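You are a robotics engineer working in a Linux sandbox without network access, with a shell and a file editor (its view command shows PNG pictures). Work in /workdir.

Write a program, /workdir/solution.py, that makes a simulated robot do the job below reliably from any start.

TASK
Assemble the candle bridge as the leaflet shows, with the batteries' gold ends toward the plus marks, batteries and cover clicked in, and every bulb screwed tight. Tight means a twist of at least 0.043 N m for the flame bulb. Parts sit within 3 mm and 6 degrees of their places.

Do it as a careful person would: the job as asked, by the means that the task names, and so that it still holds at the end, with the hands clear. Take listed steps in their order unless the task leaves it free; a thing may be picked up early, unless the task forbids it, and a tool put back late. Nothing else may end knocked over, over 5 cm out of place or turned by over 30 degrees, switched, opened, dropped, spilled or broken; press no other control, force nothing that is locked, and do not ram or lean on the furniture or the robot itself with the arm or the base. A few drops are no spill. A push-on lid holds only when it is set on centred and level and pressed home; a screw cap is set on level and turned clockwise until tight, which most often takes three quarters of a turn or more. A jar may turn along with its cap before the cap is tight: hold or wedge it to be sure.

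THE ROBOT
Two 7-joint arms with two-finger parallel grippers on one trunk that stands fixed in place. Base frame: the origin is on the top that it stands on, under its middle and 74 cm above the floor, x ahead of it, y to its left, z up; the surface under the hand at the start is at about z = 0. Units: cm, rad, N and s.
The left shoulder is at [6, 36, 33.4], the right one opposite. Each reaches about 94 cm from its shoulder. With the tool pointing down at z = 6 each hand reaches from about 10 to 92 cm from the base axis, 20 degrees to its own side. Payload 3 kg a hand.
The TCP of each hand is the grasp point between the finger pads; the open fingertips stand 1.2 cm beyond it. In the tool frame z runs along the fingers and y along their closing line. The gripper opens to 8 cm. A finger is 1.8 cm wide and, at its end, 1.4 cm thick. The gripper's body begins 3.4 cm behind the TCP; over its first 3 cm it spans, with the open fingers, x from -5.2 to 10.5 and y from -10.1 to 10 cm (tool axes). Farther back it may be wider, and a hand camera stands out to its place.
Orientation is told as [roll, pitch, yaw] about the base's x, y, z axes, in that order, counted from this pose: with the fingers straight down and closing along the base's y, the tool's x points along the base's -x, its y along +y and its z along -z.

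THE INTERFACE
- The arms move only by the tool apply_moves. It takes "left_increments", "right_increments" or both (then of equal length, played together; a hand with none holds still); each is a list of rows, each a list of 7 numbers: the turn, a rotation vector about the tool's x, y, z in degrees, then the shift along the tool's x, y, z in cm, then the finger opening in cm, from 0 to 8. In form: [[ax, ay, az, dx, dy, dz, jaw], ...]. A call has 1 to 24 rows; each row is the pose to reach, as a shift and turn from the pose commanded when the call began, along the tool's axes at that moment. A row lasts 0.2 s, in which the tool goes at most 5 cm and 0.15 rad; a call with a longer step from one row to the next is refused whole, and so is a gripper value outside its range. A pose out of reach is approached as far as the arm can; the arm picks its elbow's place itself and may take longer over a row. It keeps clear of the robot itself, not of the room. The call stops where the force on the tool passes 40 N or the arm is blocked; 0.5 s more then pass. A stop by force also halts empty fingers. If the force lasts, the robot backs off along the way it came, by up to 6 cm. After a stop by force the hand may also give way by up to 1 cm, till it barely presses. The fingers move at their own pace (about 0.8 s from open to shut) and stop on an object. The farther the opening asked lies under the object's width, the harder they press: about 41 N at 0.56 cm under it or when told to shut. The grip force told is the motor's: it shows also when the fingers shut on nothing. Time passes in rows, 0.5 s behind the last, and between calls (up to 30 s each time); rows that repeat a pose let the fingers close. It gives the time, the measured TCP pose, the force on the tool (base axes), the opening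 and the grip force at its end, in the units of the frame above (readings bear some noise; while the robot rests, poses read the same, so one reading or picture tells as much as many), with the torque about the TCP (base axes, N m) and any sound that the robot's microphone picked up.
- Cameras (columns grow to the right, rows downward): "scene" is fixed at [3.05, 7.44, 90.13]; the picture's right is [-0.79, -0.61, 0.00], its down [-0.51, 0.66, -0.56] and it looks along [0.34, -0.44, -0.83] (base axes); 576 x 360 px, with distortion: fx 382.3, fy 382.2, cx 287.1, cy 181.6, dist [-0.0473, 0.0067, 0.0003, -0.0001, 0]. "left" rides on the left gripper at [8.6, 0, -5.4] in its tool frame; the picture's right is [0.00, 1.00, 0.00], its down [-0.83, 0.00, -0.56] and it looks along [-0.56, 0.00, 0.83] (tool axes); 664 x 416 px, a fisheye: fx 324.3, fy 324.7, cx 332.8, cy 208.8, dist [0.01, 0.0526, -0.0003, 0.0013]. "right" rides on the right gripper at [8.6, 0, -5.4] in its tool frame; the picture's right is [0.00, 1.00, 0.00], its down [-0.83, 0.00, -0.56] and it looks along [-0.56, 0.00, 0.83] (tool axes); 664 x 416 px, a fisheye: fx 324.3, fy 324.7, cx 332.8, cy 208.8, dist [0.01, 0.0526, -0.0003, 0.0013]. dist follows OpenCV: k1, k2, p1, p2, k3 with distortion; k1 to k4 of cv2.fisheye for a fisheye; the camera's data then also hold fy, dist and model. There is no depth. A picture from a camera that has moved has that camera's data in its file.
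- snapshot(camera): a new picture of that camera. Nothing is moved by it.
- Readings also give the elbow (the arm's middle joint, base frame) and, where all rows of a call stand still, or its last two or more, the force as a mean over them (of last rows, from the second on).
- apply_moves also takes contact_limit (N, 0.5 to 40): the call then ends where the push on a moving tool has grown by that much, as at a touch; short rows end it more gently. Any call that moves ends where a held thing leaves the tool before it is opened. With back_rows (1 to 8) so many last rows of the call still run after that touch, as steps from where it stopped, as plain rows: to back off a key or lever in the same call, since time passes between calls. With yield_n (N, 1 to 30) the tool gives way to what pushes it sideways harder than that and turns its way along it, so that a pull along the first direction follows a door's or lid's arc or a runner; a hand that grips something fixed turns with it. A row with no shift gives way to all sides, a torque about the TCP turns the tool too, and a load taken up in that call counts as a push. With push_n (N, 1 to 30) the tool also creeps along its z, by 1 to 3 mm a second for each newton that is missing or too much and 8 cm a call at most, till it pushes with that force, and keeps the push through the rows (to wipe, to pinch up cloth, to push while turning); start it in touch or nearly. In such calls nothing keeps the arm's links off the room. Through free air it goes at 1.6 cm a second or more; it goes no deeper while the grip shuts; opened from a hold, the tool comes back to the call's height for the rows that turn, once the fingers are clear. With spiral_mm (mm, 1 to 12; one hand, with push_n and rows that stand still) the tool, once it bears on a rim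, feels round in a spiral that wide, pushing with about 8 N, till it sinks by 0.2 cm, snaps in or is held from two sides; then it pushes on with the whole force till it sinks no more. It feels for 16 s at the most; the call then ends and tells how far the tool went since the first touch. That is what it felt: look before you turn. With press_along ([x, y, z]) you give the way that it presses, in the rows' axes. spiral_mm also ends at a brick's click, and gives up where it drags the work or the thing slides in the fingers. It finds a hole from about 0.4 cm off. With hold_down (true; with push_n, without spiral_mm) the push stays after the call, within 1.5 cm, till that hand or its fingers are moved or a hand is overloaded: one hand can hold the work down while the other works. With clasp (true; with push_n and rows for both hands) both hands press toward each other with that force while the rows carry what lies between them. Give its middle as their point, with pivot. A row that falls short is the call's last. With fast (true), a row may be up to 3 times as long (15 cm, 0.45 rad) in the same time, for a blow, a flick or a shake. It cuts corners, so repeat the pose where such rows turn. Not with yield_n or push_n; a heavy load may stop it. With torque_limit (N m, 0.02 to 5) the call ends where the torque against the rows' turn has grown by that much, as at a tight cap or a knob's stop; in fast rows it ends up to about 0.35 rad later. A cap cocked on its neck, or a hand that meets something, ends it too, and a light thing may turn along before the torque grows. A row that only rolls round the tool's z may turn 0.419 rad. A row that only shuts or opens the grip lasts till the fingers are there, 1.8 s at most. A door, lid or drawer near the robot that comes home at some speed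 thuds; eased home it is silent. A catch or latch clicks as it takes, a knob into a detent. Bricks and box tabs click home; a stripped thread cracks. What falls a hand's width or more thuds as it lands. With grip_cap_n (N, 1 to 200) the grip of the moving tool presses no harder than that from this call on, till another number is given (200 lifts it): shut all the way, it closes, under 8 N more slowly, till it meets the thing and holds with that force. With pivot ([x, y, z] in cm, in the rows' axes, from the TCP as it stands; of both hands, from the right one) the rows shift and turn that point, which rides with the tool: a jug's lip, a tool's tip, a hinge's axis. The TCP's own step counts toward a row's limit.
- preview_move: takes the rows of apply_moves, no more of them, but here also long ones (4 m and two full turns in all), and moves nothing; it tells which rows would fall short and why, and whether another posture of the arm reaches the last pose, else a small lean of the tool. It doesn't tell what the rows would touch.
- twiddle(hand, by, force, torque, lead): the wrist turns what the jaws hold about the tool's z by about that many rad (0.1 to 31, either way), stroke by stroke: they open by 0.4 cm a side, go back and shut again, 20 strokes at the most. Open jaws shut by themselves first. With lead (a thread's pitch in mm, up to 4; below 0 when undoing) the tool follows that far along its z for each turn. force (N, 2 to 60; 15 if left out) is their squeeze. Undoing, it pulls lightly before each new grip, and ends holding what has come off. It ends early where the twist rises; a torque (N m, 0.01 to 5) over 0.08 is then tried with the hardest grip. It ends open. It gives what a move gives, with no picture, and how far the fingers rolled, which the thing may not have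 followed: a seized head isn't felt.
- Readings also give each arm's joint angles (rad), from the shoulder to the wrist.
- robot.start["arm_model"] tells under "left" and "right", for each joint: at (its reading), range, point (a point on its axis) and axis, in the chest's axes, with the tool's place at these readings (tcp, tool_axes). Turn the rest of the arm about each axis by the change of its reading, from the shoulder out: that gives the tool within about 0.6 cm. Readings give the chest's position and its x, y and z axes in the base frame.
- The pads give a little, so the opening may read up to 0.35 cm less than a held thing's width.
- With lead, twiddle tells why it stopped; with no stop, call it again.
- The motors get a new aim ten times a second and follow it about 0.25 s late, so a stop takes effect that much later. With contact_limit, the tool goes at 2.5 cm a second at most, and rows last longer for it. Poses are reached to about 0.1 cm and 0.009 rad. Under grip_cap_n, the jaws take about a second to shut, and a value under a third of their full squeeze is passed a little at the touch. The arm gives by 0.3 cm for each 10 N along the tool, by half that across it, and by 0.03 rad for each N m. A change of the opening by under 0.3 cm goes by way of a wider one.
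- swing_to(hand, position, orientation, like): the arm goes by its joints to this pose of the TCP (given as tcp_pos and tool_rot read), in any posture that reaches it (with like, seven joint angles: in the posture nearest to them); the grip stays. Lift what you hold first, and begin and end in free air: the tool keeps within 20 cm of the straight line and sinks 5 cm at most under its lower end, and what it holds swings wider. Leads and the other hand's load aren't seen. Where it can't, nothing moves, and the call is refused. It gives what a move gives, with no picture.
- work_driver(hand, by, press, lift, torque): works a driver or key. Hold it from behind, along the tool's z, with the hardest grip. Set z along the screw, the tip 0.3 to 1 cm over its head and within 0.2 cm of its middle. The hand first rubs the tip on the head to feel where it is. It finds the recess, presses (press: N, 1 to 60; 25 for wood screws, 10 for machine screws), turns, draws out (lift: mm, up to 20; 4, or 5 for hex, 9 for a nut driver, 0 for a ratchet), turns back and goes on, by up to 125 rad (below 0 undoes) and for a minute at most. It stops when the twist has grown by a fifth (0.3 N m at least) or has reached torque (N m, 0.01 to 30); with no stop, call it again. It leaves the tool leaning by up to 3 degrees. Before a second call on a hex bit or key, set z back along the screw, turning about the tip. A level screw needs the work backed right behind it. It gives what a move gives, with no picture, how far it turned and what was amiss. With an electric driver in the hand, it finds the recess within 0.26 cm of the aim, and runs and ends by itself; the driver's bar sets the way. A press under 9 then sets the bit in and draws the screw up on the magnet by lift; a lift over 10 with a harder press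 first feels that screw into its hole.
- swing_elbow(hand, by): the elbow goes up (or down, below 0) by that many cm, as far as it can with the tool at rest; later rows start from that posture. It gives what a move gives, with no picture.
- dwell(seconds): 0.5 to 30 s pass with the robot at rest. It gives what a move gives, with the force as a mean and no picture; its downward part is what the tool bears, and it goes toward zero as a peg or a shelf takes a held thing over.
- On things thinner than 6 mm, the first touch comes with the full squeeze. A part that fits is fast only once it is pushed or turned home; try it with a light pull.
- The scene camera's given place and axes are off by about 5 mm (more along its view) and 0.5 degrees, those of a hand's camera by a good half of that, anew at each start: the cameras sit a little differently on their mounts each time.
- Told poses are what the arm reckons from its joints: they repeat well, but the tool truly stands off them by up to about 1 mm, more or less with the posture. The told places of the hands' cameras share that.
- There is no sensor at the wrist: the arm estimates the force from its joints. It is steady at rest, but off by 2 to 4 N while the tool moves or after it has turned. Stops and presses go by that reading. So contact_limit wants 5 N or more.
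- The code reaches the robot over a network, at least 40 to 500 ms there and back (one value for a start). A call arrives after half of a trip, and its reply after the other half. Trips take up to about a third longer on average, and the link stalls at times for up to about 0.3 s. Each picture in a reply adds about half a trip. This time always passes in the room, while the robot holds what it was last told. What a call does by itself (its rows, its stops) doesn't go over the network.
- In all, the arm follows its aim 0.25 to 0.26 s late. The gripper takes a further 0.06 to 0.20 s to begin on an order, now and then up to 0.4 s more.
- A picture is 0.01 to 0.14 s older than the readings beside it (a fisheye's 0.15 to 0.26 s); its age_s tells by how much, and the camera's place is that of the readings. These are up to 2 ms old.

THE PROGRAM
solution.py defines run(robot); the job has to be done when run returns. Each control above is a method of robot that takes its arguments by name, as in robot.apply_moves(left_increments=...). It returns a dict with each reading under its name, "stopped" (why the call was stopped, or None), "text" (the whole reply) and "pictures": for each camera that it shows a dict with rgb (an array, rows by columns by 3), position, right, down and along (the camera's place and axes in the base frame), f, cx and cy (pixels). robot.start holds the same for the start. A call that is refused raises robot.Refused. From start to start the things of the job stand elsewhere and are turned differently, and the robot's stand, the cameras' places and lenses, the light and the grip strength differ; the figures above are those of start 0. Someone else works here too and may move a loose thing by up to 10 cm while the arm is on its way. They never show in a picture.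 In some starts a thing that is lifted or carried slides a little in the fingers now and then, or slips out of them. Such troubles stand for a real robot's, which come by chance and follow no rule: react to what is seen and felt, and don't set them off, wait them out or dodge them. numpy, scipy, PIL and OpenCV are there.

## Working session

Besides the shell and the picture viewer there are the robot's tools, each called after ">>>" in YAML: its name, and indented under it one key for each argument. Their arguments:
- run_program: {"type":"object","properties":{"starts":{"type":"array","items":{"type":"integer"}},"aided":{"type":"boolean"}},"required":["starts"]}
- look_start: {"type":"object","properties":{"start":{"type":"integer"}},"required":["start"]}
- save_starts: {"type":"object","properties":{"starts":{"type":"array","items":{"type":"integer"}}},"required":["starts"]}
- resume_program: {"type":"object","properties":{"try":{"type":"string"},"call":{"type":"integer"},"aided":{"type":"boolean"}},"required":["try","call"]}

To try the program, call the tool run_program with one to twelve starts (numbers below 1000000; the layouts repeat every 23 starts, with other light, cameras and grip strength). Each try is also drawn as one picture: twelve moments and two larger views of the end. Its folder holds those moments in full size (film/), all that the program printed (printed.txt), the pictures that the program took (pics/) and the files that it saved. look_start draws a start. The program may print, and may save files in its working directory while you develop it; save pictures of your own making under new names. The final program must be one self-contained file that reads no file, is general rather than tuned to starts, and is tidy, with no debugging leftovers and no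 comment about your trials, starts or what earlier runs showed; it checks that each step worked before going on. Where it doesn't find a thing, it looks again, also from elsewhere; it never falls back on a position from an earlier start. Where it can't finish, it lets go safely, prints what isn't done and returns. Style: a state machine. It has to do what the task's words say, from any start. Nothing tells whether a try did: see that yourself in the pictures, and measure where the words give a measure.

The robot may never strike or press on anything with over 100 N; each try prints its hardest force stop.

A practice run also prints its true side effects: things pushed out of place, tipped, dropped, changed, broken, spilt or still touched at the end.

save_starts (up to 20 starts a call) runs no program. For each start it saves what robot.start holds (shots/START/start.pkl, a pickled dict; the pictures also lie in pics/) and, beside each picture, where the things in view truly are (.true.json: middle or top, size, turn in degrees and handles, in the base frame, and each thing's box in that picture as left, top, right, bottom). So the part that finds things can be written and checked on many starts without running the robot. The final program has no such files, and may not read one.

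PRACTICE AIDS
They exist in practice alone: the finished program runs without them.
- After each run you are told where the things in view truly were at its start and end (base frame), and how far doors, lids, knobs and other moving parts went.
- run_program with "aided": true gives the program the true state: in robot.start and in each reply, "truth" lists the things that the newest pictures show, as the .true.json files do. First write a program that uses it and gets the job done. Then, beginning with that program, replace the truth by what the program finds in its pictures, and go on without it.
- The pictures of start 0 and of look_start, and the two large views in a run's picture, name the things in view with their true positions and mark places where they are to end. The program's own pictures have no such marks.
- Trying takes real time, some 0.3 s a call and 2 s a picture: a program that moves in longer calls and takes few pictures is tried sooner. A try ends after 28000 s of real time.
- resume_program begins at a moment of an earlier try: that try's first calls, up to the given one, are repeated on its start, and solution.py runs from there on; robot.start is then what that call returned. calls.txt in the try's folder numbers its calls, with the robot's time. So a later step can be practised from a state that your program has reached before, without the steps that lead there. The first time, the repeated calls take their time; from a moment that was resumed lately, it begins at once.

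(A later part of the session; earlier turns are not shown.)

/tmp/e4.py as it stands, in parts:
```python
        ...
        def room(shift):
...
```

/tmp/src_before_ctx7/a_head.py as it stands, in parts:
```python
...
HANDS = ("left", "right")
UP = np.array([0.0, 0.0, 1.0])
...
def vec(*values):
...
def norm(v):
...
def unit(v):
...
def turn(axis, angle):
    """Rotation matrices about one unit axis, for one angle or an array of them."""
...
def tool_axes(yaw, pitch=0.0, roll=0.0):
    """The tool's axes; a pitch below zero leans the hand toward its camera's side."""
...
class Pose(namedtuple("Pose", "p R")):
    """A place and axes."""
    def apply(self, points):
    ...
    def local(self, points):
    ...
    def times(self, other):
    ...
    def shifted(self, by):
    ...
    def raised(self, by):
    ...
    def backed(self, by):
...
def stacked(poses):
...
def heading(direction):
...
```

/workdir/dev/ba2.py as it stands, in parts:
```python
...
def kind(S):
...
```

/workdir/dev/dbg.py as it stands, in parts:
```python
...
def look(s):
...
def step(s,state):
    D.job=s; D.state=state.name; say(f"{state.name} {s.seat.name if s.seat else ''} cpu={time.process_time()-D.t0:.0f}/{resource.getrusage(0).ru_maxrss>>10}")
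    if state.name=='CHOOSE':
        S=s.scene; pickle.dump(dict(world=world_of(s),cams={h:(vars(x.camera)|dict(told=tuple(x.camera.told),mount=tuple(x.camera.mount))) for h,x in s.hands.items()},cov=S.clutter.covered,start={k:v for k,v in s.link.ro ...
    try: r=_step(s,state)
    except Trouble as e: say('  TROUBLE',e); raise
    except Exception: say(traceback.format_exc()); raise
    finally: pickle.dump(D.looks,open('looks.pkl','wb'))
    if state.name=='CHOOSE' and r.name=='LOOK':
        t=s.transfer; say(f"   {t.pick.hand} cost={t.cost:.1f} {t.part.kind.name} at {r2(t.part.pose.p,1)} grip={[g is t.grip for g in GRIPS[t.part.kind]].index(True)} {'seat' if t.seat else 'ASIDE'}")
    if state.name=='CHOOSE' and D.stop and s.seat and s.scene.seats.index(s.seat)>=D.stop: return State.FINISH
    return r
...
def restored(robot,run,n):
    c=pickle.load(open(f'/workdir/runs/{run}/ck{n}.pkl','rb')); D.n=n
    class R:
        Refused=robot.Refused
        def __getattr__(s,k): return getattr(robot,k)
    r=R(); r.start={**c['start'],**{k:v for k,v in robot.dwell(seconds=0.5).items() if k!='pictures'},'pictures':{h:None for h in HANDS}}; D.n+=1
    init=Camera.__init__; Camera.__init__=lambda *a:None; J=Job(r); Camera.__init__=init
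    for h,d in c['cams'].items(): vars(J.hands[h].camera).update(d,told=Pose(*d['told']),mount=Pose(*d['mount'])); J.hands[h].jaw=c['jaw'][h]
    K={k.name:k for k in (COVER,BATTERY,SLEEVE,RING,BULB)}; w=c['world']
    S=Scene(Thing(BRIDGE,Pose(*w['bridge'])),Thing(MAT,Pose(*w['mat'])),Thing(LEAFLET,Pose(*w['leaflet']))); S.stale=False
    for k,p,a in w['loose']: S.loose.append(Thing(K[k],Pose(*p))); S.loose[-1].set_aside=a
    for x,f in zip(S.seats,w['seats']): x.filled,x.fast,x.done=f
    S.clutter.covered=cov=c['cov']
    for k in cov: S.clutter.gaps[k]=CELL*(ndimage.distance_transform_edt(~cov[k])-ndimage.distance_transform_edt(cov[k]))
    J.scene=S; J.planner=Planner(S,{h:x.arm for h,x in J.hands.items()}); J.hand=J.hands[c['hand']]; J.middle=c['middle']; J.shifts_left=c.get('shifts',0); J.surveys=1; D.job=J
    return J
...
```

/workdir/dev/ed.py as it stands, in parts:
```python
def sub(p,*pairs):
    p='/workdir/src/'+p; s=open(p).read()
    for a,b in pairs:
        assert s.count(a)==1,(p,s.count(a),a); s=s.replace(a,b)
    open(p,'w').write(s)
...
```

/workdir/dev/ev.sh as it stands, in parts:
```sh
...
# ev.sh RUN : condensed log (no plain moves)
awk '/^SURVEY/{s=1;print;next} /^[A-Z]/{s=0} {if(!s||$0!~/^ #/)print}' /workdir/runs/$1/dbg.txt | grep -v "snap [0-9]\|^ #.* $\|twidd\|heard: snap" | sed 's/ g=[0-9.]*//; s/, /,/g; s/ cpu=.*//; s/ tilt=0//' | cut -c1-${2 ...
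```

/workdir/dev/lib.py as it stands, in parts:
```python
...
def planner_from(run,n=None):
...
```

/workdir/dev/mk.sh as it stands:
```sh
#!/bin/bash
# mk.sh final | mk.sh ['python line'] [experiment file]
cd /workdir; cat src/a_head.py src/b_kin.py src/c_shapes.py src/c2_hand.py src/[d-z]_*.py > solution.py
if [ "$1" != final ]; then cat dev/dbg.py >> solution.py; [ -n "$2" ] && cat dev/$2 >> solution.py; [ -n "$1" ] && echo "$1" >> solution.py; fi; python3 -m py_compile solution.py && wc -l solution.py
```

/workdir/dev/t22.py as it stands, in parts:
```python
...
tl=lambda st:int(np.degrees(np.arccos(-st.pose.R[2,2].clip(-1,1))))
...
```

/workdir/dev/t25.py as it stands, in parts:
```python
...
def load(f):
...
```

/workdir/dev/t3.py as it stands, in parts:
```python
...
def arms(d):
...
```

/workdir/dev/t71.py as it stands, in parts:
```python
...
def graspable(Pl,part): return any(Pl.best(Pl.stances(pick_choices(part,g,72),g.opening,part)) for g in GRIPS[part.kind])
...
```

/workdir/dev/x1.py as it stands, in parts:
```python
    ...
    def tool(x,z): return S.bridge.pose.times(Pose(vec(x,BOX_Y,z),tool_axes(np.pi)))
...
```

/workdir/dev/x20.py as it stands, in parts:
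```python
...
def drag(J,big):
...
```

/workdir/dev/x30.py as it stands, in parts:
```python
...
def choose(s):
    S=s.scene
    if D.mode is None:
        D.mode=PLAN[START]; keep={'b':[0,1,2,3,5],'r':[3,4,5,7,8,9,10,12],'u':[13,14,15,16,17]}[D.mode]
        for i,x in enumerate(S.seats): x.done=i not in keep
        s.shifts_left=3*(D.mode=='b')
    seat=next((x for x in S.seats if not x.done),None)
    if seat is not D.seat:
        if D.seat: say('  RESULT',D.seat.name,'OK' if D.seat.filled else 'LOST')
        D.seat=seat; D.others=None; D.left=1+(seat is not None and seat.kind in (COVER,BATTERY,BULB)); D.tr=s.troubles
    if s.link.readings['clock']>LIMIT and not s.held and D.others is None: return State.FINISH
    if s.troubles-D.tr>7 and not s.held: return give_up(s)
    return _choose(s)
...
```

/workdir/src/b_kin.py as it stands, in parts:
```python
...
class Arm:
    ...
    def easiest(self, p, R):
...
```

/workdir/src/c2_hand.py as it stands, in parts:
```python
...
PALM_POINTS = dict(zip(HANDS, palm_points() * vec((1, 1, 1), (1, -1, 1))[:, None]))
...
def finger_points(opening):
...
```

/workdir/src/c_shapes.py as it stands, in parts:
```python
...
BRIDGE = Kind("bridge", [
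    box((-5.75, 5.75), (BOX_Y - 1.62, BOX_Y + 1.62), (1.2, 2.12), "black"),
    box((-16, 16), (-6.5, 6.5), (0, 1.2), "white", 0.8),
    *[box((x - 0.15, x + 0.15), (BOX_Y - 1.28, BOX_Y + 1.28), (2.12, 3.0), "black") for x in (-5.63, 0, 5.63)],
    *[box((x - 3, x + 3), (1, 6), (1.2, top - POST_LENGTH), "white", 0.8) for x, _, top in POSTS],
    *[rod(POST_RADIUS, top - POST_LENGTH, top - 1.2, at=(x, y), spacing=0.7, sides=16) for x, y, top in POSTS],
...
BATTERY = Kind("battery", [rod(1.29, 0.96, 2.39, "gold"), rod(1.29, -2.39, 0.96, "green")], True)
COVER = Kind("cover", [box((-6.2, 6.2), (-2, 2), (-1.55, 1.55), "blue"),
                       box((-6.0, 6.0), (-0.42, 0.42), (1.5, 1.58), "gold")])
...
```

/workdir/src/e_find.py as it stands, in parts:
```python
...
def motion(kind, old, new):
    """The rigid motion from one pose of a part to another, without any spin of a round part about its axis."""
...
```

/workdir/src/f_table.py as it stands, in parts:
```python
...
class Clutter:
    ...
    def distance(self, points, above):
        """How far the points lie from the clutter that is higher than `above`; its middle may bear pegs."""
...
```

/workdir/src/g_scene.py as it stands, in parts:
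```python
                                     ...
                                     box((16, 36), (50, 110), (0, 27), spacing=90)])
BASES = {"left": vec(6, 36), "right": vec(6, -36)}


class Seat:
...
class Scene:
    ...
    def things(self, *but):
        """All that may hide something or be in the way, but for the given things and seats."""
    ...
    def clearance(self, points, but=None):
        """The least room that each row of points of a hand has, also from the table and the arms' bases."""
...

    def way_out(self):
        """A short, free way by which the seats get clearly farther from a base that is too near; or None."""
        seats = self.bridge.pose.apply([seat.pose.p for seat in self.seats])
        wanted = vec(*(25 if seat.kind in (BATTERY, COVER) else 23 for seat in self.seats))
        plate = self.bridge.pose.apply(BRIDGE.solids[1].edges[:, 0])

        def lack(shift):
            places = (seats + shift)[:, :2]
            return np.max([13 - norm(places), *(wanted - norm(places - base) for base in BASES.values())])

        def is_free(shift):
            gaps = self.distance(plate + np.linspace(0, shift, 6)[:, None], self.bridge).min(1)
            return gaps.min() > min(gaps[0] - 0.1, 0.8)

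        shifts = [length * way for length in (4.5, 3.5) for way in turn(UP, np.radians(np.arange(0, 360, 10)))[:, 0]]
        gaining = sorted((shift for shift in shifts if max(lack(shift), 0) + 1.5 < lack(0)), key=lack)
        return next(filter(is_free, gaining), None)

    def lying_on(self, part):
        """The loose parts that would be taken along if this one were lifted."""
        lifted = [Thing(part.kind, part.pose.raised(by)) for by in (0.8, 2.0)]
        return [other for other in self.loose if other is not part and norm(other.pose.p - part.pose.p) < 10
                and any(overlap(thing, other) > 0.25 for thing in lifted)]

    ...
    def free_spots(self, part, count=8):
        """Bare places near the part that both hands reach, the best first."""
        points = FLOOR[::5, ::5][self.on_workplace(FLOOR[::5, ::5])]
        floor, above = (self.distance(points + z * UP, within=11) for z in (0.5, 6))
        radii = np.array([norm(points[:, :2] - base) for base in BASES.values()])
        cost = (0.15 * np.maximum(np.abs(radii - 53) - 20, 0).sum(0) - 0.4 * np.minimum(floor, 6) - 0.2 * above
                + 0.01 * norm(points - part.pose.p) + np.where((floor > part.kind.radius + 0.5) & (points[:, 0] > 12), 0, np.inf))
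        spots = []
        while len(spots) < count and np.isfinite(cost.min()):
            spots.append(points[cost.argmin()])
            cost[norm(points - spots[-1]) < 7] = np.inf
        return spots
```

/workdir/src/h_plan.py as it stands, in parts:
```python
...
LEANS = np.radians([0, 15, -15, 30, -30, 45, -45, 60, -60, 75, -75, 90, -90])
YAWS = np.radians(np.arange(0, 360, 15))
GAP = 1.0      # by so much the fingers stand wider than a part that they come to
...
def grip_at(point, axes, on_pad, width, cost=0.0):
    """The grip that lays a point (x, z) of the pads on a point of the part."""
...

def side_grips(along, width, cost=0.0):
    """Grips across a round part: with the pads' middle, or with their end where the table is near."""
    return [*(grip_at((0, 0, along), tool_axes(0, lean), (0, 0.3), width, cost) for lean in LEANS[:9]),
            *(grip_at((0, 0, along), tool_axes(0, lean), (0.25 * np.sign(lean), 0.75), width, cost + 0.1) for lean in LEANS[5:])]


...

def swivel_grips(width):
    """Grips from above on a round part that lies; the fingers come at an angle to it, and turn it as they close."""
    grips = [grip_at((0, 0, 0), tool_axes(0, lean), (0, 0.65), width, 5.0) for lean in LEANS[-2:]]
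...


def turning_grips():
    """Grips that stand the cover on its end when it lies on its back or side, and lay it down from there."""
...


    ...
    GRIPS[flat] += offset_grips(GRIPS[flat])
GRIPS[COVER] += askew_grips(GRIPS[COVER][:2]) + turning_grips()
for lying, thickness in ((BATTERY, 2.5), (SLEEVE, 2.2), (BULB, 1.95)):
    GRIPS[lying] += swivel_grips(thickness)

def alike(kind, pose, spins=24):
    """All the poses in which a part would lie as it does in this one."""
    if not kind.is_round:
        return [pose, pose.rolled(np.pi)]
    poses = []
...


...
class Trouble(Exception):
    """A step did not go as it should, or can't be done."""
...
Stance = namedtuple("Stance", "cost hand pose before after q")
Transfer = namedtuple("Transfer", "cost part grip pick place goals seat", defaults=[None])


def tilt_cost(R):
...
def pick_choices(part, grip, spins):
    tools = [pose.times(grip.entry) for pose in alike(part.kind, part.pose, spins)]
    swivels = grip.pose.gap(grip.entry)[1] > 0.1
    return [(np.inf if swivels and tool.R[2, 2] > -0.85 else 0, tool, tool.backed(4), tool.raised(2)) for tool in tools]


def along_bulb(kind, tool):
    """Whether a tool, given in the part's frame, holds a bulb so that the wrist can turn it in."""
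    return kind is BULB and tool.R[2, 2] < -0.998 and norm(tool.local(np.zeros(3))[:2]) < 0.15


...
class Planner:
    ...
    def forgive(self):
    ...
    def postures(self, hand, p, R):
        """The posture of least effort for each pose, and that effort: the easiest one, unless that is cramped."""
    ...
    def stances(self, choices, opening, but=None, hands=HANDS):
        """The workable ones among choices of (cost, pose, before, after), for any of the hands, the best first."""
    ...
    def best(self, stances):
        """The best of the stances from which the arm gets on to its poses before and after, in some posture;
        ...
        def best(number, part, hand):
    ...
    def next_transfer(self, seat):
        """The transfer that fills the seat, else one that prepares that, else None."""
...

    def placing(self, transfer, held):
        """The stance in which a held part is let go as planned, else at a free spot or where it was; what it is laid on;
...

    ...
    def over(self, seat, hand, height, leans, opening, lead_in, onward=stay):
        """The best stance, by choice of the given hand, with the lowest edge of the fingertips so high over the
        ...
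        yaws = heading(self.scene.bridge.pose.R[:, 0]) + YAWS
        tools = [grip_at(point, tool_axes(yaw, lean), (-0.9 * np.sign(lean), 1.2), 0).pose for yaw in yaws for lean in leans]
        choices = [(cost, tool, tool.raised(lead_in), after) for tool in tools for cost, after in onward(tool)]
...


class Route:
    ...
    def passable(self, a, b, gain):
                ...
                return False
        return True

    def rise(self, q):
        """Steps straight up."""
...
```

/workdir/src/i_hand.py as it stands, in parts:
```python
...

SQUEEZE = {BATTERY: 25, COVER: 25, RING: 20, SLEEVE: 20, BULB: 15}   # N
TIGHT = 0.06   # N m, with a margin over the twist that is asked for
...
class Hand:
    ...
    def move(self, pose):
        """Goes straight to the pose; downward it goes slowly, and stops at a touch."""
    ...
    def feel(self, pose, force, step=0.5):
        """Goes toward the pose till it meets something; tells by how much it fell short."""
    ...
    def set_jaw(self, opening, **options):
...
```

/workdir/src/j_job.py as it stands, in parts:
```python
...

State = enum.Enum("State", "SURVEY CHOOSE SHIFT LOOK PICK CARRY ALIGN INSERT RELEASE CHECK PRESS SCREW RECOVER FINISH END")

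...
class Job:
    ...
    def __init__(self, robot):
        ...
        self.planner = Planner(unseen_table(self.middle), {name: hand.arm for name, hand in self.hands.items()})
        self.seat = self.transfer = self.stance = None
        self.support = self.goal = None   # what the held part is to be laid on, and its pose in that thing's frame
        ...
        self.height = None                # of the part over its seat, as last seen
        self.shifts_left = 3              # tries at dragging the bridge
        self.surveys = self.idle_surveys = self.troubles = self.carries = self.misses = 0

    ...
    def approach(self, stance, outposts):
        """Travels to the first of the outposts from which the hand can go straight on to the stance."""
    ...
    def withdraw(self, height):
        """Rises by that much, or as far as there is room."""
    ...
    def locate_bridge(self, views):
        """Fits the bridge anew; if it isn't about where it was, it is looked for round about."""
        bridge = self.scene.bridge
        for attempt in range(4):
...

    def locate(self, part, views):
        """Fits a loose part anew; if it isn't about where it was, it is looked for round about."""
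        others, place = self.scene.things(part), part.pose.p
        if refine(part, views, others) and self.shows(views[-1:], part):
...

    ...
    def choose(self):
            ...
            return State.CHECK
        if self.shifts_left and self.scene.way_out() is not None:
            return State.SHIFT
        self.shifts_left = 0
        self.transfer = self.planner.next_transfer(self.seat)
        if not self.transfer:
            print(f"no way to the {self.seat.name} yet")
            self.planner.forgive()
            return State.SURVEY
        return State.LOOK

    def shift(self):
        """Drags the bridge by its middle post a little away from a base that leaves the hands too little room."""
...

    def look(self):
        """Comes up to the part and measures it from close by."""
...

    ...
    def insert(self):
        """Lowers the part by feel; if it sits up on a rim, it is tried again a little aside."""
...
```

```bash
cd /workdir && export OMP_NUM_THREADS=1 OPENBLAS_NUM_THREADS=1 && cat > dev/t72.py <<'E'
exec(open('/workdir/dev/t71.py').read().split("if __name__")[0])
COMPASS = turn(UP, np.radians(np.arange(0, 360, 10)))[:, 0]
def cramp(S,points,but=None):
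    floor, above = (S.distance(points*(1,1,0) + z * UP, but, within=11) for z in (0.5, 6))
    radii = np.array([norm(points[:, :2] - base) for base in BASES.values()])
    return 0.15 * np.maximum(np.abs(radii - 53) - 20, 0).sum(0) - 0.4 * np.minimum(floor, 6) - 0.2 * above
def slides(S,thing,pts,shift):
    gaps = S.distance(pts + np.linspace(0, shift, 8)[:, None], thing).min(1)
    return gaps.min() > min(gaps[0] - 0.1, 0.5)
def shifts_of(S,part):
    shifts=np.vstack([l*COMPASS for l in (10,5)]); c=cramp(S,part.pose.p+shifts,part); c0=cramp(S,part.pose.p[None],part)[0]
    pts=part.pose.apply(part.kind.hull)
    return [shifts[i] for i in c.argsort() if c[i]<c0-.4 and slides(S,part,pts,shifts[i])]
def clutch(Pl,part):
    S=Pl.scene; op=min(2*part.kind.radius+.8,8); point=part.pose.p*(1,1,0)+(part.foot+.2)*UP
    tools=[grip_at(point,tool_axes(yaw,lean),(-0.9*np.sign(lean),1.2),0).pose for yaw in YAWS for lean in LEANS[:9]]
    tools=[t.shifted((part.pose.p-t.apply((0,0,.6)))*(1,1,0)) for t in tools]
    st=Pl.stances([(0,t,t.raised(3),t) for t in tools],op)
    if not st: return 'nostance'
    sh=shifts_of(S,part)
    if not sh: return 'noshift'
    for by in sh[:16]:
        s=Pl.best(x._replace(after=x.pose.shifted(by)) for x in st[:12])
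        if s: return s,by
    return 'noway'
def push(Pl,part):
    S=Pl.scene; sh=shifts_of(S,part)
    if not sh: return 'noshift'
    for by in sh:
        way=unit(by); behind=((part.pose.apply(part.kind.corners)-part.pose.p)@way).min(); point=(part.pose.p+(behind-2)*way)*(1,1,0)+(part.foot+.3)*UP
        tools=[grip_at(point,tool_axes(heading(way)+yaw,lean),(-0.9*np.sign(lean),1.2),0).pose for yaw in YAWS[::6] for lean in LEANS[:9]]
        s=Pl.best(Pl.stances([(0,t,t.raised(3),t.shifted(by)) for t in tools],.4))
        if s: return s,by
    return 'noway'
if __name__=='__main__':
  for run,n,idx,i,pose,g in pickle.load(open(f'/tmp/stuck{sys.argv[1]}.pkl','rb')):
    if g: continue
    S,Pl=planner_from(run,n); part=S.loose[i]; part.pose=Pose(*pose); o=f'{run[-3:]} {part.kind.name[-6:]} {part.pose.p[:2].round()} lf={S.leaflet.pose.local(part.pose.p)[:2].round()}'
    if S.keep_out[1].distance(part.pose.p[None])[0]<0: continue
    for f in (clutch,push):
        part.pose=Pose(*pose); o+=' | '; t0=time.time()
        for k in range(3):
            r=f(Pl,part)
            if isinstance(r,str): o+=r; break
            part.pose=part.pose.shifted(r[1]); o+=f'{r[0].hand[0]}{tl(r[0])}:{norm(r[1]):.0f} '
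            if graspable(Pl,part): o+='OK'; break
        o+=' %.0fs'%(time.time()-t0)
    print(o,flush=True)
E
time (python3 dev/t72.py 0 > /tmp/a0 2>&1 & python3 dev/t72.py 1 > /tmp/a1 2>&1; wait); cat /tmp/a0 /tmp/a1
```

```text
Traceback (most recent call last):
  File "/workdir/dev/t72.py", line 1, in <module>
    exec(open('/workdir/dev/t71.py').read().split("if __name__")[0])
    ~~~~^^^^^^^^^^^^^^^^^^^^^^^^^^^^^^^^^^^^^^^^^^^^^^^^^^^^^^^^^^^^
  File "<string>", line 2
    exec(open('/workdir/dev/t22.py').read().split("
                                                  ^
SyntaxError: unterminated string literal (detected at line 2)
Traceback (most recent call last):
  File "/workdir/dev/t72.py", line 1, in <module>
    exec(open('/workdir/dev/t71.py').read().split("if __name__")[0])
    ~~~~^^^^^^^^^^^^^^^^^^^^^^^^^^^^^^^^^^^^^^^^^^^^^^^^^^^^^^^^^^^^
  File "<string>", line 2
    exec(open('/workdir/dev/t22.py').read().split("
                                                  ^
SyntaxError: unterminated string literal (detected at line 2)
real	0m0.050s
user	0m0.068s
sys	0m0.022s
```

```bash
cd /workdir && export OMP_NUM_THREADS=1 OPENBLAS_NUM_THREADS=1 && sed -i '1s/.*/exec(open("\/workdir\/dev\/t71.py").read().split("\\nif __name__")[0])/' dev/t72.py && time (python3 dev/t72.py 0 > /tmp/a0 2>&1 & python3 dev/t72.py 1 > /tmp/a1 2>&1; wait); cat /tmp/a0 /tmp/a1
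```

```text
164 attery [ 55. -36.] lf=[  0. -24.] | r14:5 OK 0s | noway 1s
164 bulb [10. -1.] lf=[-38.  11.] | l45:10 OK 1s | r45:5 OK 1s
164 bulb [ 46. -15.] lf=[-7. -3.] | nostance 0s | noway 0s
171 attery [ 66. -32.] lf=[ 10. -23.] | nostance 0s | noway 0s
171 p ring [52.  2.] lf=[-2. 10.] | nostance 0s | noway 0s
171 sleeve [55. 16.] lf=[ 1. 25.] | nostance 0s | noway 0s
178 cover [ 17. -40.] lf=[-32. -22.] | nostance 0s | noway 4s
178 p ring [ 54. -11.] lf=[-1.  7.] | nostance 0s | noway 0s
178 bulb [ 49. -22.] lf=[-5. -4.] | noshift 0s | noshift 0s
178 bulb [ 67. -41.] lf=[ 11. -23.] | nostance 0s | noway 0s
178 bulb [ 58. -43.] lf=[  3. -24.] | r29:5 OK 0s | noway 0s
161 p ring [ 52. -45.] lf=[-2.  8.] | nostance 0s | noway 0s
161 bulb [ 15. -45.] lf=[-34.   8.] | nostance 0s | noway 3s
163 bulb [ 49. -16.] lf=[ -5. -18.] | nostance 0s | noway 0s
163 bulb [24.  7.] lf=[-26.   5.] | r14:10 OK 1s | r14:10 OK 1s
170 attery [ 16. -29.] lf=[-33. -21.] | nostance 0s | noway 0s
170 bulb [ 19. -28.] lf=[-30. -19.] | l14:10 OK 0s | noway 1s
172 sleeve [36. 44.] lf=[-16.  43.] | nostance 0s | noway 0s
172 sleeve [18. 36.] lf=[-31.  35.] | nostance 0s | noway 0s
172 bulb [42.  3.] lf=[-10.   2.] | nostance 0s | noway 1s
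182 attery [ 59. -18.] lf=[  3. -21.] | nostance 0s | noway 0s
182 p ring [57. 24.] lf=[ 1. 21.] | nostance 0s | noway 1s
182 p ring [17. 35.] lf=[-33.  31.] | nostance 0s | noway 0s
182 bulb [ 38. -30.] lf=[-14. -34.] | l0:5 OK 0s | r14:10 OK 0s
182 bulb [32.  1.] lf=[-20.  -2.] | l29:10 OK 0s | noway 1s
162 bulb [ 40. -28.] lf=[-12. -19.] | nostance 0s | noway 0s
165 p ring [12. 26.] lf=[-37.  24.] | nostance 0s | noway 0s
167 sleeve [24. 34.] lf=[-23.  44.] | nostance 0s | noway 0s
167 sleeve [15. 26.] lf=[-31.  35.] | r29:10 OK 0s | noway 0s
167 sleeve [13.  2.] lf=[-32.  11.] | r29:5 OK 0s | noway 0s
167 bulb [9. 2.] lf=[-35.  11.] | nostance 0s | noway 0s
173 attery [ 10. -24.] lf=[-34.  -0.] | nostance 0s | noway 1s
173 bulb [ 40. -14.] lf=[-9.  9.] | l0:5 OK 0s | r29:5 OK 1s
177 p ring [7. 1.] lf=[-40.  33.] | nostance 0s | noway 1s
177 sleeve [ 20. -36.] lf=[-30.  -3.] | nostance 0s | noway 1s
real	0m16.416s
user	0m27.518s
sys	0m0.488s
```

```bash
cd /workdir && export OMP_NUM_THREADS=1 OPENBLAS_NUM_THREADS=1 && cat > dev/t73.py <<'E'
exec(open("/workdir/dev/t72.py").read().split("\nif __name__")[0])
def why(S,pts):
    z=pts[:,2]; d={'table':np.where(z<.1,-1,z+.8).min(),'clut':S.clutter.distance(pts,0).min()}
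    for t in (*S.things(part),*S.keep_out): d[t.kind.name[:6]]=min(d.get(t.kind.name[:6],9),t.distance(pts).min())
    d['base']=min((norm(pts[:, :2] - base) - np.interp(z, (15, 19, 40, 50), (10.5, 8.8, 8.8, 0))).min() for base in BASES.values())
    return min(d,key=d.get)
from collections import Counter
for run,n,idx,i,pose,g in pickle.load(open(f'/tmp/stuck0.pkl','rb'))+pickle.load(open(f'/tmp/stuck1.pkl','rb')):
    if g: continue
    S,Pl=planner_from(run,n); part=S.loose[i]; part.pose=Pose(*pose)
    if S.keep_out[1].distance(part.pose.p[None])[0]<0 or not isinstance(clutch(Pl,part),str): continue
    op=min(2*part.kind.radius+.8,8); point=part.pose.p*(1,1,0)+(part.foot+.2)*UP
    tools=[grip_at(point,tool_axes(yaw,lean),(-0.9*np.sign(lean),1.2),0).pose for yaw in YAWS for lean in LEANS[:11]]
    tools=[t.shifted((part.pose.p-t.apply((0,0,.6)))*(1,1,0)) for t in tools]; C=Counter()
    for t in tools:
        f=t.apply(finger_points(op))
        if S.clearance(f[None],part)[0]<.08: C['f:'+why(S,f)]+=1; continue
        if S.clearance(f[None])[0]<.08: C['f:self']+=1; continue
        for h in HANDS:
            f=t.apply(PALM_POINTS[h])
            if S.clearance(f[None])[0]<.08: C['p:'+why(S,f)]+=.5; continue
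            q,st=Pl.arms[h].easiest(*stacked([t]))
            if st[0]==np.inf: C['ik'+h[0]]+=1; continue
            C[('room' if Pl.postures(h,*stacked([t]))[1][0]==np.inf else 'OK')+h[0]]+=1
    print(run[-3:],part.kind.name[-6:],part.pose.p[:2].round(),'br',S.bridge.pose.local(part.pose.p)[:2].round(),' '.join(f'{k}={v:.0f}' for k,v in C.most_common()),flush=True)
E
python3 dev/t73.py
```

```text
164 bulb [ 46. -15.] br [ 7. 10.] f:bridge=185 p:leafle=37 f:bulb=17 p:sleeve=10 p:bridge=10 p:drip r=3 f:drip r=1 p:cover=0
171 attery [ 66. -32.] br [22. 33.] f:leafle=242 p:surrou=14 p:leafle=6 p:table=2
171 p ring [52.  2.] br [-12.  18.] f:leafle=207 f:sleeve=49 p:leafle=7 p:sleeve=1
171 sleeve [55. 16.] br [-26.  22.] f:leafle=136 f:clut=122 p:table=5 p:sleeve=1
178 cover [ 17. -40.] br [ 19. -20.] f:base=239 f:self=25
178 p ring [ 54. -11.] br [-6. 18.] f:leafle=260 p:table=3 p:bulb=1
178 bulb [ 49. -22.] br [ 4. 13.] p:leafle=109 p:bridge=104 f:leafle=35 f:bridge=6 OKl=4 OKr=4 p:drip r=4 p:sleeve=3
178 bulb [ 67. -41.] br [25. 30.] f:leafle=250 p:surrou=10 p:leafle=4
161 p ring [ 52. -45.] br [14.  9.] f:leafle=176 f:bridge=88
161 bulb [ 15. -45.] br [-20.  -7.] f:base=226 p:base=22 p:table=10 f:bridge=4 p:bridge=2
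163 bulb [ 49. -16.] br [18. 15.] f:clut=185 p:leafle=54 f:leafle=16 p:clut=4 p:table=4 p:bridge=1 p:sleeve=0
170 attery [ 16. -29.] br [-19.  18.] f:base=240 p:base=14 p:table=10
172 sleeve [36. 44.] br [-41.   3.] f:surrou=214 f:clut=49 p:surrou=1
172 sleeve [18. 36.] br [-33. -15.] f:base=250 p:base=7 p:table=5 p:surrou=2
172 bulb [42.  3.] br [1. 8.] f:bridge=237 p:table=8 p:leafle=7 p:sleeve=6 p:bridge=6
182 attery [ 59. -18.] br [19. 35.] f:leafle=264
182 p ring [57. 24.] br [-23.  33.] f:leafle=228 f:clut=36
182 p ring [17. 35.] br [-34.  -6.] f:base=258 f:sleeve=6
162 bulb [ 40. -28.] br [-20.  -9.] f:clut=264
165 p ring [12. 26.] br [-24. -21.] f:base=248 p:base=7 p:table=6 p:clut=3
167 sleeve [24. 34.] br [16. 44.] f:surrou=248 p:base=13 p:table=2 p:surrou=1
167 bulb [9. 2.] br [-3. 13.] f:stand=94 p:stand=66 f:bulb=40 p:bridge=39 p:table=19 f:bridge=5 p:sleeve=1
173 attery [ 10. -24.] br [ -2. -18.] f:base=212 p:base=22 p:table=15 f:bulb=12 p:sleeve=2 p:bulb=1
177 p ring [7. 1.] br [31. 20.] f:stand=196 p:stand=38 p:table=26 p:sleeve=4
177 sleeve [ 20. -36.] br [-6. 10.] f:base=132 f:bridge=92 p:base=32 p:bridge=7 f:drip r=1
```

```bash
cd /workdir && cp -r src /tmp/src_032 && cp -r src dev/src_032 && cat dev/ed.py && cat > /tmp/e.py <<'E'
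import sys; sys.path.insert(0,'/workdir/dev')
def sub(f,a,b):
    p='/workdir/src/'+f; s=open(p).read(); assert s.count(a)==1,(f,a,s.count(a)); open(p,'w').write(s.replace(a,b))
def between(f,a,b,new):
    p='/workdir/src/'+f; s=open(p).read(); i=s.index(a); j=s.index(b,i) if b else len(s); open(p,'w').write(s[:i]+new+s[j:])
sub('g_scene.py','''BASES = {"left": vec(6, 36), "right": vec(6, -36)}
''','''BASES = {"left": vec(6, 36), "right": vec(6, -36)}
COMPASS = turn(UP, np.radians(np.arange(0, 360, 10)))[:, 0]
''')
between('g_scene.py','    def way_out(self):','    def lying_on','''    def slides(self, thing, outline, shift):
        """Whether a thing with this outline can be drawn so far over the table."""
        gaps = self.distance(thing.pose.apply(outline) + np.linspace(0, shift, 8)[:, None], thing).min(1)
        return gaps.min() > min(gaps[0] - 0.1, 0.8)

    def way_out(self):
        """A short, free way by which the seats get clearly farther from a base that is too near; or None."""
        seats = self.bridge.pose.apply([seat.pose.p for seat in self.seats])
        wanted = vec(*(25 if seat.kind in (BATTERY, COVER) else 23 for seat in self.seats))

        def lack(shift):
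            places = (seats + shift)[:, :2]
            return np.max([13 - norm(places), *(wanted - norm(places - base) for base in BASES.values())])

        gaining = sorted((shift for shift in (*4.5 * COMPASS, *3.5 * COMPASS) if max(lack(shift), 0) + 1.5 < lack(0)), key=lack)
        return next((shift for shift in gaining if self.slides(self.bridge, BRIDGE.solids[1].edges[:, 0], shift)), None)

    def confinement(self, places, but=None):
        """How ill the places on the table suit a part: it should be clear of other things, and in reach of both hands."""
        floor, above = (self.distance(places * (1, 1, 0) + z * UP, but, within=11) for z in (0.5, 6))
        radii = np.array([norm(places[:, :2] - base) for base in BASES.values()])
        return 0.15 * np.maximum(np.abs(radii - 53) - 20, 0).sum(0) - 0.4 * np.minimum(floor, 6) - 0.2 * above

    def ways_off(self, part):
        """The short, free ways by which a part gets more room, the best first."""
        shifts = np.vstack([10 * COMPASS, 5 * COMPASS, np.zeros(3)])
        costs = self.confinement(part.pose.p + shifts, part)
        return [shifts[i] for i in costs.argsort() if costs[i] < costs[-1] - 0.2 and self.slides(part, part.kind.hull, shifts[i])]

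''')
between('g_scene.py','        floor, above = (self.distance(points + z * UP','        spots = []','''        bare = (self.distance(points + 0.5 * UP, within=11) > part.kind.radius + 0.5) & (points[:, 0] > 12)
        cost = np.where(bare, self.confinement(points) + 0.01 * norm(points - part.pose.p), np.inf)
''')
between('h_plan.py','def swivel_grips','def turning_grips','')
between('h_plan.py','for lying, thickness in','\n\ndef alike','')
between('h_plan.py','    tools = [pose.times(grip.entry)','\n\ndef along_bulb','''    tools = [pose.times(grip.entry) for pose in alike(part.kind, part.pose, spins)]
    return [(0, tool, tool.backed(4), tool.raised(2)) for tool in tools]
''')
sub('h_plan.py','''"cost part grip pick place goals seat", defaults=[None])
''','''"cost part grip pick place goals seat", defaults=[None])
Drag = namedtuple("Drag", "thing stance opening")
''')
sub('h_plan.py','''    def placing(self, transfer, held):''','''    def bridge_drag(self, hand):
        """A drag of the bridge by its middle post, if it stands too near a base; or None."""
        by = self.scene.way_out()
        if by is not None:
            stance = self.over(self.scene.seats[-1], hand, -3.5, LEANS[:5], 3, 3, lambda tool: [(0, tool.shifted(by))])
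            return Drag(self.scene.bridge, stance, 3.0)

    def part_drag(self, part):
        """A drag of a part that has too little room for a proper grip; the fingers take it between them as it lies."""
        found = []
        for yaw in YAWS:
            opening = min(np.ptp(part.pose.apply(part.kind.corners) @ tool_axes(yaw)[:, 1]) + GAP, 8)
            tools = [fingertips_at(vec(*part.pose.p[:2], part.foot + 0.2), yaw, lean) for lean in LEANS[:9]]
            tools = [tool.shifted((part.pose.p - tool.apply(0.6 * UP)) * (1, 1, 0)) for tool in tools]
            found += [(stance, opening) for stance in self.stances([(0, tool, tool.raised(3), tool) for tool in tools], opening)]
        for by, (stance, opening) in itertools.product(self.scene.ways_off(part), sorted(found, key=lambda entry: entry[0].cost)[:12]):
            stance = self.best([stance._replace(after=stance.pose.shifted(by))])
            if stance:
                return Drag(part, stance, opening)

    def next_drag(self, seat):
        parts = [part for part in self.scene.loose if part.kind is seat.kind and part.set_aside < 3]
        return next(filter(None, map(self.part_drag, parts)), None)

    def placing(self, transfer, held):''')
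sub('h_plan.py','''grip_at(point, tool_axes(yaw, lean), (-0.9 * np.sign(lean), 1.2), 0).pose for yaw''','''fingertips_at(point, yaw, lean) for yaw''')
sub('h_plan.py','''def side_grips(''','''def fingertips_at(point, yaw, lean):
    """The tool's pose in which the lowest edge of the fingertips is at the point."""
    return grip_at(point, tool_axes(yaw, lean), (-0.9 * np.sign(lean), 1.2), 0).pose


def side_grips(''')
E
python3 /tmp/e.py && export OMP_NUM_THREADS=1 OPENBLAS_NUM_THREADS=1 && cat > dev/t74.py <<'E'
exec(open("/workdir/dev/t71.py").read().split("\nif __name__")[0])
from collections import Counter
C=Counter()
for run,n,idx,i,pose,g in pickle.load(open(f'/tmp/stuck{sys.argv[1]}.pkl','rb')):
    S,Pl=planner_from(run,n); part=S.loose[i]; part.pose=Pose(*pose); o=f'{run[-3:]} {part.kind.name[-6:]} {part.pose.p[:2].round()} {"swivel" if g else ""} '
    if S.keep_out[1].distance(part.pose.p[None])[0]<0: continue
    if graspable(Pl,part): C['grip']+=1; continue
    t0=time.time()
    for k in range(3):
        r=Pl.part_drag(part)
        if not r: C['stuck']+=1; break
        by=r.stance.after.p-r.stance.pose.p; part.pose=part.pose.shifted(by); o+=f'{r.stance.hand[0]}{tl(r.stance)}:{norm(by):.0f} o{r.opening:.1f} '
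        if graspable(Pl,part): o+='OK'; C['drag']+=1; break
    if g or 'OK' in o or k: print(o,' %.0fs'%(time.time()-t0),flush=True)
print(C)
E
time (python3 dev/t74.py 0 > /tmp/a0 2>&1 & python3 dev/t74.py 1 > /tmp/a1 2>&1; wait); cat /tmp/a0 /tmp/a1
```

```text
def sub(p,*pairs):
    p='/workdir/src/'+p; s=open(p).read()
    for a,b in pairs:
        assert s.count(a)==1,(p,s.count(a),a); s=s.replace(a,b)
    open(p,'w').write(s)
def between(p,a,b,new):
    p='/workdir/src/'+p; s=open(p).read(); i=s.index(a); j=s.index(b,i) if b else len(s)
    open(p,'w').write(s[:i]+new+s[j:])
164 attery [ 55. -36.]  r14:5 o6.4 OK  0s
164 bulb [47.  5.] swivel r0:5 o5.1   1s
164 bulb [10. -1.]  l45:10 o6.1 OK  1s
171 bulb [ 12. -18.] swivel l0:10 o4.9 OK  1s
171 bulb [ 45. -16.] swivel r29:5 o6.2   1s
171 bulb [45. -6.] swivel r29:10 o4.7   1s
174 bulb [53. -7.] swivel l29:10 o5.2 OK  3s
178 bulb [ 46. -30.] swivel   5s
178 bulb [ 58. -43.]  r29:5 o5.3   1s
181 bulb [ 21. -12.] swivel l14:5 o6.2 OK  1s
163 bulb [24.  7.]  r14:10 o6.1   2s
163 bulb [ 57. -24.] swivel r14:5 o4.9   1s
166 attery [ 42. -35.] swivel   0s
166 bulb [ 45. -30.] swivel r29:5 o5.1 OK  1s
166 bulb [ 37. -55.] swivel r14:10 o5.5 OK  1s
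170 bulb [25.  7.] swivel r14:10 o6.1 OK  1s
170 bulb [ 19. -28.]  l14:10 o6.2 l0:10 o5.3 OK  2s
175 bulb [14.  7.] swivel r14:5 o4.1 OK  1s
Counter({'grip': 120, 'stuck': 20, 'drag': 10})
168 bulb [24. 12.] swivel r14:10 o5.6 OK  1s
172 bulb [46. -9.] swivel r0:10 o5.6   1s
180 sleeve [45.  9.] swivel l0:5 o6.5 OK  1s
182 bulb [ 49. -14.] swivel r0:10 o4.3 OK  1s
182 bulb [ 38. -30.]  l0:5 o6.2 OK  1s
182 bulb [ 50. -36.] swivel r0:10 o5.5 OK  1s
182 bulb [32.  1.]  l29:10 o6.2 OK  1s
162 bulb [ 22. -16.] swivel l14:10 o6.1 OK  1s
165 bulb [50.  0.] swivel r14:10 o6.2   1s
165 bulb [46.  1.] swivel r29:10 o4.2   1s
167 sleeve [15. 26.]  r29:10 o7.2 OK  0s
167 sleeve [13.  2.]  r29:5 o6.3 OK  1s
167 bulb [29. -0.] swivel r14:10 o6.2 OK  1s
173 bulb [ 40. -14.]  l0:5 o6.2 OK  1s
173 bulb [ 44. -34.] swivel r14:10 o5.1   1s
173 bulb [ 14. -50.] swivel r45:10 o5.6 OK  1s
Counter({'grip': 120, 'stuck': 17, 'drag': 12})
real	1m0.816s
user	1m49.378s
sys	0m0.437s
```

```bash
cd /workdir && cat > /tmp/e.py <<'E'
import sys; sys.path.insert(0,'/workdir/dev')
from ed import *
old=open('/workdir/dev/src_032/h_plan.py').read()
cut=lambda a,b: old[old.index(a):old.index(b,old.index(a))]
sub('h_plan.py',('def turning_grips',cut('def swivel_grips','def turning_grips')+'def turning_grips'),
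 ('+ turning_grips()\n','+ turning_grips()\n'+cut('for lying, thickness in','\n\ndef alike')))
between('h_plan.py','    tools = [pose.times(grip.entry)','\n\ndef along_bulb',cut('    tools = [pose.times(grip.entry)','\n\ndef along_bulb'))
sub('j_job.py',('SURVEY CHOOSE SHIFT LOOK','SURVEY CHOOSE DRAG LOOK'),
('self.seat = self.transfer = self.stance = None','self.seat = self.transfer = self.haul = self.stance = None'),
('''        self.shifts_left = 3              # tries at dragging the bridge
''','''        self.bridge_drags = 3             # tries that are left for dragging the bridge
'''),
('''        if self.shifts_left and self.scene.way_out() is not None:
            return State.SHIFT
        self.shifts_left = 0
        self.transfer = self.planner.next_transfer(self.seat)
        if not self.transfer:
            print(f"no way to the {self.seat.name} yet")
            self.planner.forgive()
            return State.SURVEY
        return State.LOOK
''','''        if self.bridge_drags:
            self.bridge_drags -= 1
            self.haul = self.planner.bridge_drag(self.hand.name)
            if self.haul:
                return State.DRAG
            self.bridge_drags = 0
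        self.transfer = self.planner.next_transfer(self.seat)
        if self.transfer:
            return State.LOOK
        self.planner.forgive()
        self.haul = self.planner.next_drag(self.seat)
        if self.haul:
            return State.DRAG
        print(f"no way to the {self.seat.name} yet")
        return State.SURVEY
'''))
between('j_job.py','    def shift(self):','    def look(self):','''    def drag(self):
        """Takes the bridge's middle post or a loose part between the fingers, and draws it to where there is more room."""
        thing, stance, opening = self.haul
        thing.set_aside += 1
        self.approach(stance, [stance.before.raised(by) for by in (6, 3)])
        hand, planned = self.hand, thing.pose
        hand.set_jaw(opening)
        if not self.locate(thing, [hand.look()]) or norm(thing.pose.p - planned.p) > 1.5:
            return State.CHOOSE
        start = motion(thing.kind, planned, thing.pose).times(stance.pose)
        hand.move(start.raised(3))
        if hand.feel(start, 10) > 0.4:
            raise Trouble(f"the hand met something on its way to the {thing.kind.name}")
        hand.set_jaw(0, grip_cap_n=SQUEEZE[thing.kind])
        if hand.opening < 1:
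            raise Trouble(f"the fingers did not close on the {thing.kind.name}")
        self.bridge_drags = 0
        hand.feel(start.shifted(stance.after.p - stance.pose.p), 18)
        thing.pose = thing.pose.shifted((hand.pose.p - start.p) * (1, 1, 0))
        hand.set_jaw(opening)
        self.withdraw(7)
        self.locate(thing, [hand.look()])
        return State.CHOOSE

''')
sub('j_job.py',('''    def locate(self, part, views):
        """Fits a loose part anew; if it isn't about where it was, it is looked for round about."""
''','''    def locate(self, thing, views):
        """Fits a thing anew, and tells whether it was found; if it isn't about where it was, it is looked for round about."""
        return self.locate_bridge(views) if thing is self.scene.bridge else self.locate_part(thing, views)

    def locate_part(self, part, views):
'''),('''        """Fits the bridge anew; if it isn't about where it was, it is looked for round about."""
''',''),('''> 0.48:
                return
''','''> 0.48:
                return True
'''))
sub('i_hand.py',('BULB: 15}','BULB: 15, BRIDGE: 40}'))
E
python3 /tmp/e.py; diff dev/src_032/h_plan.py src/h_plan.py; sed -i 's/shifts=s.shifts_left/shifts=s.bridge_drags/; s/J.shifts_left=/J.bridge_drags=/' dev/dbg.py; sed -i 's/s.shifts_left=/s.bridge_drags=/' dev/x30.py; grep -n "^CHOOSE\|^SURVEY\|TROUBLE" runs/032_start177/dbg.txt | tail -22; ls runs/032_start177/ck* | sort -V | tail -8
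```

```text
23a24,28
> def fingertips_at(point, yaw, lean):
>     """The tool's pose in which the lowest edge of the fingertips is at the point."""
>     return grip_at(point, tool_axes(yaw, lean), (-0.9 * np.sign(lean), 1.2), 0).pose
> 
> 
102a108
> Drag = namedtuple("Drag", "thing stance opening")
327a334,357
>     def bridge_drag(self, hand):
>         """A drag of the bridge by its middle post, if it stands too near a base; or None."""
>         by = self.scene.way_out()
>         if by is not None:
>             stance = self.over(self.scene.seats[-1], hand, -3.5, LEANS[:5], 3, 3, lambda tool: [(0, tool.shifted(by))])
>             return Drag(self.scene.bridge, stance, 3.0)
> 
>     def part_drag(self, part):
>         """A drag of a part that has too little room for a proper grip; the fingers take it between them as it lies."""
>         found = []
>         for yaw in YAWS:
>             opening = min(np.ptp(part.pose.apply(part.kind.corners) @ tool_axes(yaw)[:, 1]) + GAP, 8)
>             tools = [fingertips_at(vec(*part.pose.p[:2], part.foot + 0.2), yaw, lean) for lean in LEANS[:9]]
>             tools = [tool.shifted((part.pose.p - tool.apply(0.6 * UP)) * (1, 1, 0)) for tool in tools]
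>             found += [(stance, opening) for stance in self.stances([(0, tool, tool.raised(3), tool) for tool in tools], opening)]
>         for by, (stance, opening) in itertools.product(self.scene.ways_off(part), sorted(found, key=lambda entry: entry[0].cost)[:12]):
>             stance = self.best([stance._replace(after=stance.pose.shifted(by))])
>             if stance:
>                 return Drag(part, stance, opening)
> 
>     def next_drag(self, seat):
>         parts = [part for part in self.scene.loose if part.kind is seat.kind and part.set_aside < 3]
>         return next(filter(None, map(self.part_drag, parts)), None)
> 
354c384
<         tools = [grip_at(point, tool_axes(yaw, lean), (-0.9 * np.sign(lean), 1.2), 0).pose for yaw in yaws for lean in leans]
---
>         tools = [fingertips_at(point, yaw, lean) for yaw in yaws for lean in leans]
559:CHOOSE sleeve at -12 cm cpu=60/338
597:CHOOSE sleeve at +12 cm cpu=62/338
635:CHOOSE sleeve at -6 cm cpu=64/338
651:  TROUBLE the sleeve has left the fingers
655:CHOOSE sleeve at +6 cm cpu=65/338
656:SURVEY sleeve at +6 cm cpu=65/338
678:CHOOSE sleeve at +6 cm cpu=69/338
719:CHOOSE sleeve at +6 cm cpu=71/338
725:CHOOSE sleeve at +0 cm cpu=73/339
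740:  TROUBLE the sleeve has left the fingers
744:CHOOSE sleeve at +0 cm cpu=82/339
745:SURVEY sleeve at +0 cm cpu=82/339
768:CHOOSE sleeve at +0 cm cpu=87/339
769:SURVEY sleeve at +0 cm cpu=90/339
791:CHOOSE sleeve at +0 cm cpu=95/339
792:SURVEY sleeve at +0 cm cpu=99/339
814:CHOOSE sleeve at +0 cm cpu=103/339
815:SURVEY sleeve at +0 cm cpu=107/339
839:CHOOSE sleeve at +0 cm cpu=111/339
840:SURVEY sleeve at +0 cm cpu=115/339
862:CHOOSE sleeve at +0 cm cpu=119/339
863:SURVEY sleeve at +0 cm cpu=123/339
runs/032_start177/ck550.pkl
runs/032_start177/ck553.pkl
runs/032_start177/ck568.pkl
runs/032_start177/ck596.pkl
runs/032_start177/ck623.pkl
runs/032_start177/ck650.pkl
runs/032_start177/ck679.pkl
runs/032_start177/ck706.pkl
```

```bash
cd /workdir && sed -n 635,746p runs/032_start177/dbg.txt | grep -v "^ #.*swing\|snap" | sed 's/ g=[0-9.]*//; s/, /,/g; s/ cpu=.*//' | cut -c1-150 | grep -v "^ #" ; dev/mk.sh "D.resume=('032_start177',596)"
```

```text
CHOOSE sleeve at -6 cm
   left cost=0.2 sleeve at [44.1,1.2,2.9] grip=0 seat
LOOK sleeve at +6 cm
   sleeve ev=0.71 ag=0.90 p=[44.23,1.34,2.9] ax=[0.0,0.0,1.0] err=[0.03,0.04,-0.0] tilt=0 
   sleeve ev=0.71 ag=0.85 p=[44.23,1.33,2.9] ax=[0.0,0.0,1.0] err=[0.03,0.03,-0.0] tilt=0 
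PICK sleeve at +6 cm
  TROUBLE the sleeve has left the fingers
RECOVER sleeve at +6 cm
CHOOSE sleeve at +6 cm
SURVEY sleeve at +6 cm
   bridge agree=0.65 p=[29.47,-28.14,0.13] err=[-0.13,-0.14,0.13] tilt=0 yaw=96.0/96.0
   sleeve ev=-0.00 ag=0.22 p=[25.37,-22.53,9.73] ax=[0.0,0.0,1.0] err=[0.47,-6.13,2.33] tilt=0 
CHOOSE sleeve at +6 cm
   left cost=0.2 sleeve at [44.0,1.4,2.9] grip=0 seat
LOOK sleeve at +6 cm
   sleeve ev=0.67 ag=0.85 p=[44.1,1.42,2.9] ax=[-0.0,0.0,1.0] err=[0.1,0.02,-0.0] tilt=0 
   sleeve ev=0.58 ag=0.88 p=[44.11,1.43,2.9] ax=[-0.0,0.0,1.0] err=[0.11,0.03,0.0] tilt=0 
PICK sleeve at +6 cm
   held d=[-0.03,-0.02,-0.04] rot=[0.01,0.01,-0.0] ev=0.53 ag=0.61 err=[0.13,-0.04,0.07] tilt=0
CARRY sleeve at +6 cm
ALIGN sleeve at +6 cm
   held d=[-0.02,0.01,-0.06] rot=[0.01,0.0,-0.0] ev=0.28 ag=0.49 err=[0.06,-0.04,0.14] tilt=0
   bridge agree=0.79 p=[29.74,-28.09,0.06] err=[0.14,-0.09,0.06] tilt=0 yaw=95.8/96.0
   held d=[0.02,-0.06,-0.07] rot=[0.03,-0.01,-0.0] ev=0.46 ag=0.39 err=[0.08,-0.01,0.07] tilt=1
   bridge agree=0.79 p=[29.7,-28.08,-0.01] err=[0.1,-0.08,-0.01] tilt=0 yaw=95.7/96.0
INSERT sleeve at +6 cm
RELEASE sleeve at +6 cm
CHECK sleeve at +6 cm
   bridge agree=0.81 p=[29.71,-28.07,-0.01] err=[0.11,-0.07,-0.01] tilt=0 yaw=95.7/96.0
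   sleeve ev=0.43 ag=0.82 p=[25.59,-22.4,9.58] ax=[-0.01,0.01,1.0] err=[0.09,-0.0,-0.02] tilt=0 off=[-0.04,0.04,-0.0]
CHOOSE sleeve at +6 cm
   left cost=3.5 sleeve at [15.2,-23.1,2.9] grip=2 seat
LOOK sleeve at +0 cm
   sleeve ev=0.72 ag=0.82 p=[15.34,-22.97,2.9] ax=[0.0,0.0,1.0] err=[0.04,0.03,0.0] tilt=0 
CHOOSE sleeve at +0 cm
   left cost=3.5 sleeve at [15.3,-23.0,2.9] grip=2 ASIDE
LOOK sleeve at +0 cm
   sleeve ev=0.65 ag=0.84 p=[15.35,-22.98,2.9] ax=[-0.0,-0.0,1.0] err=[0.05,0.02,0.0] tilt=0 
   sleeve ev=0.57 ag=0.81 p=[15.33,-23.0,2.9] ax=[-0.0,0.0,1.0] err=[0.03,-0.0,0.0] tilt=0 
PICK sleeve at +0 cm
  TROUBLE the sleeve has left the fingers
RECOVER sleeve at +0 cm
CHOOSE sleeve at +0 cm
SURVEY sleeve at +0 cm
2256 solution.py
```

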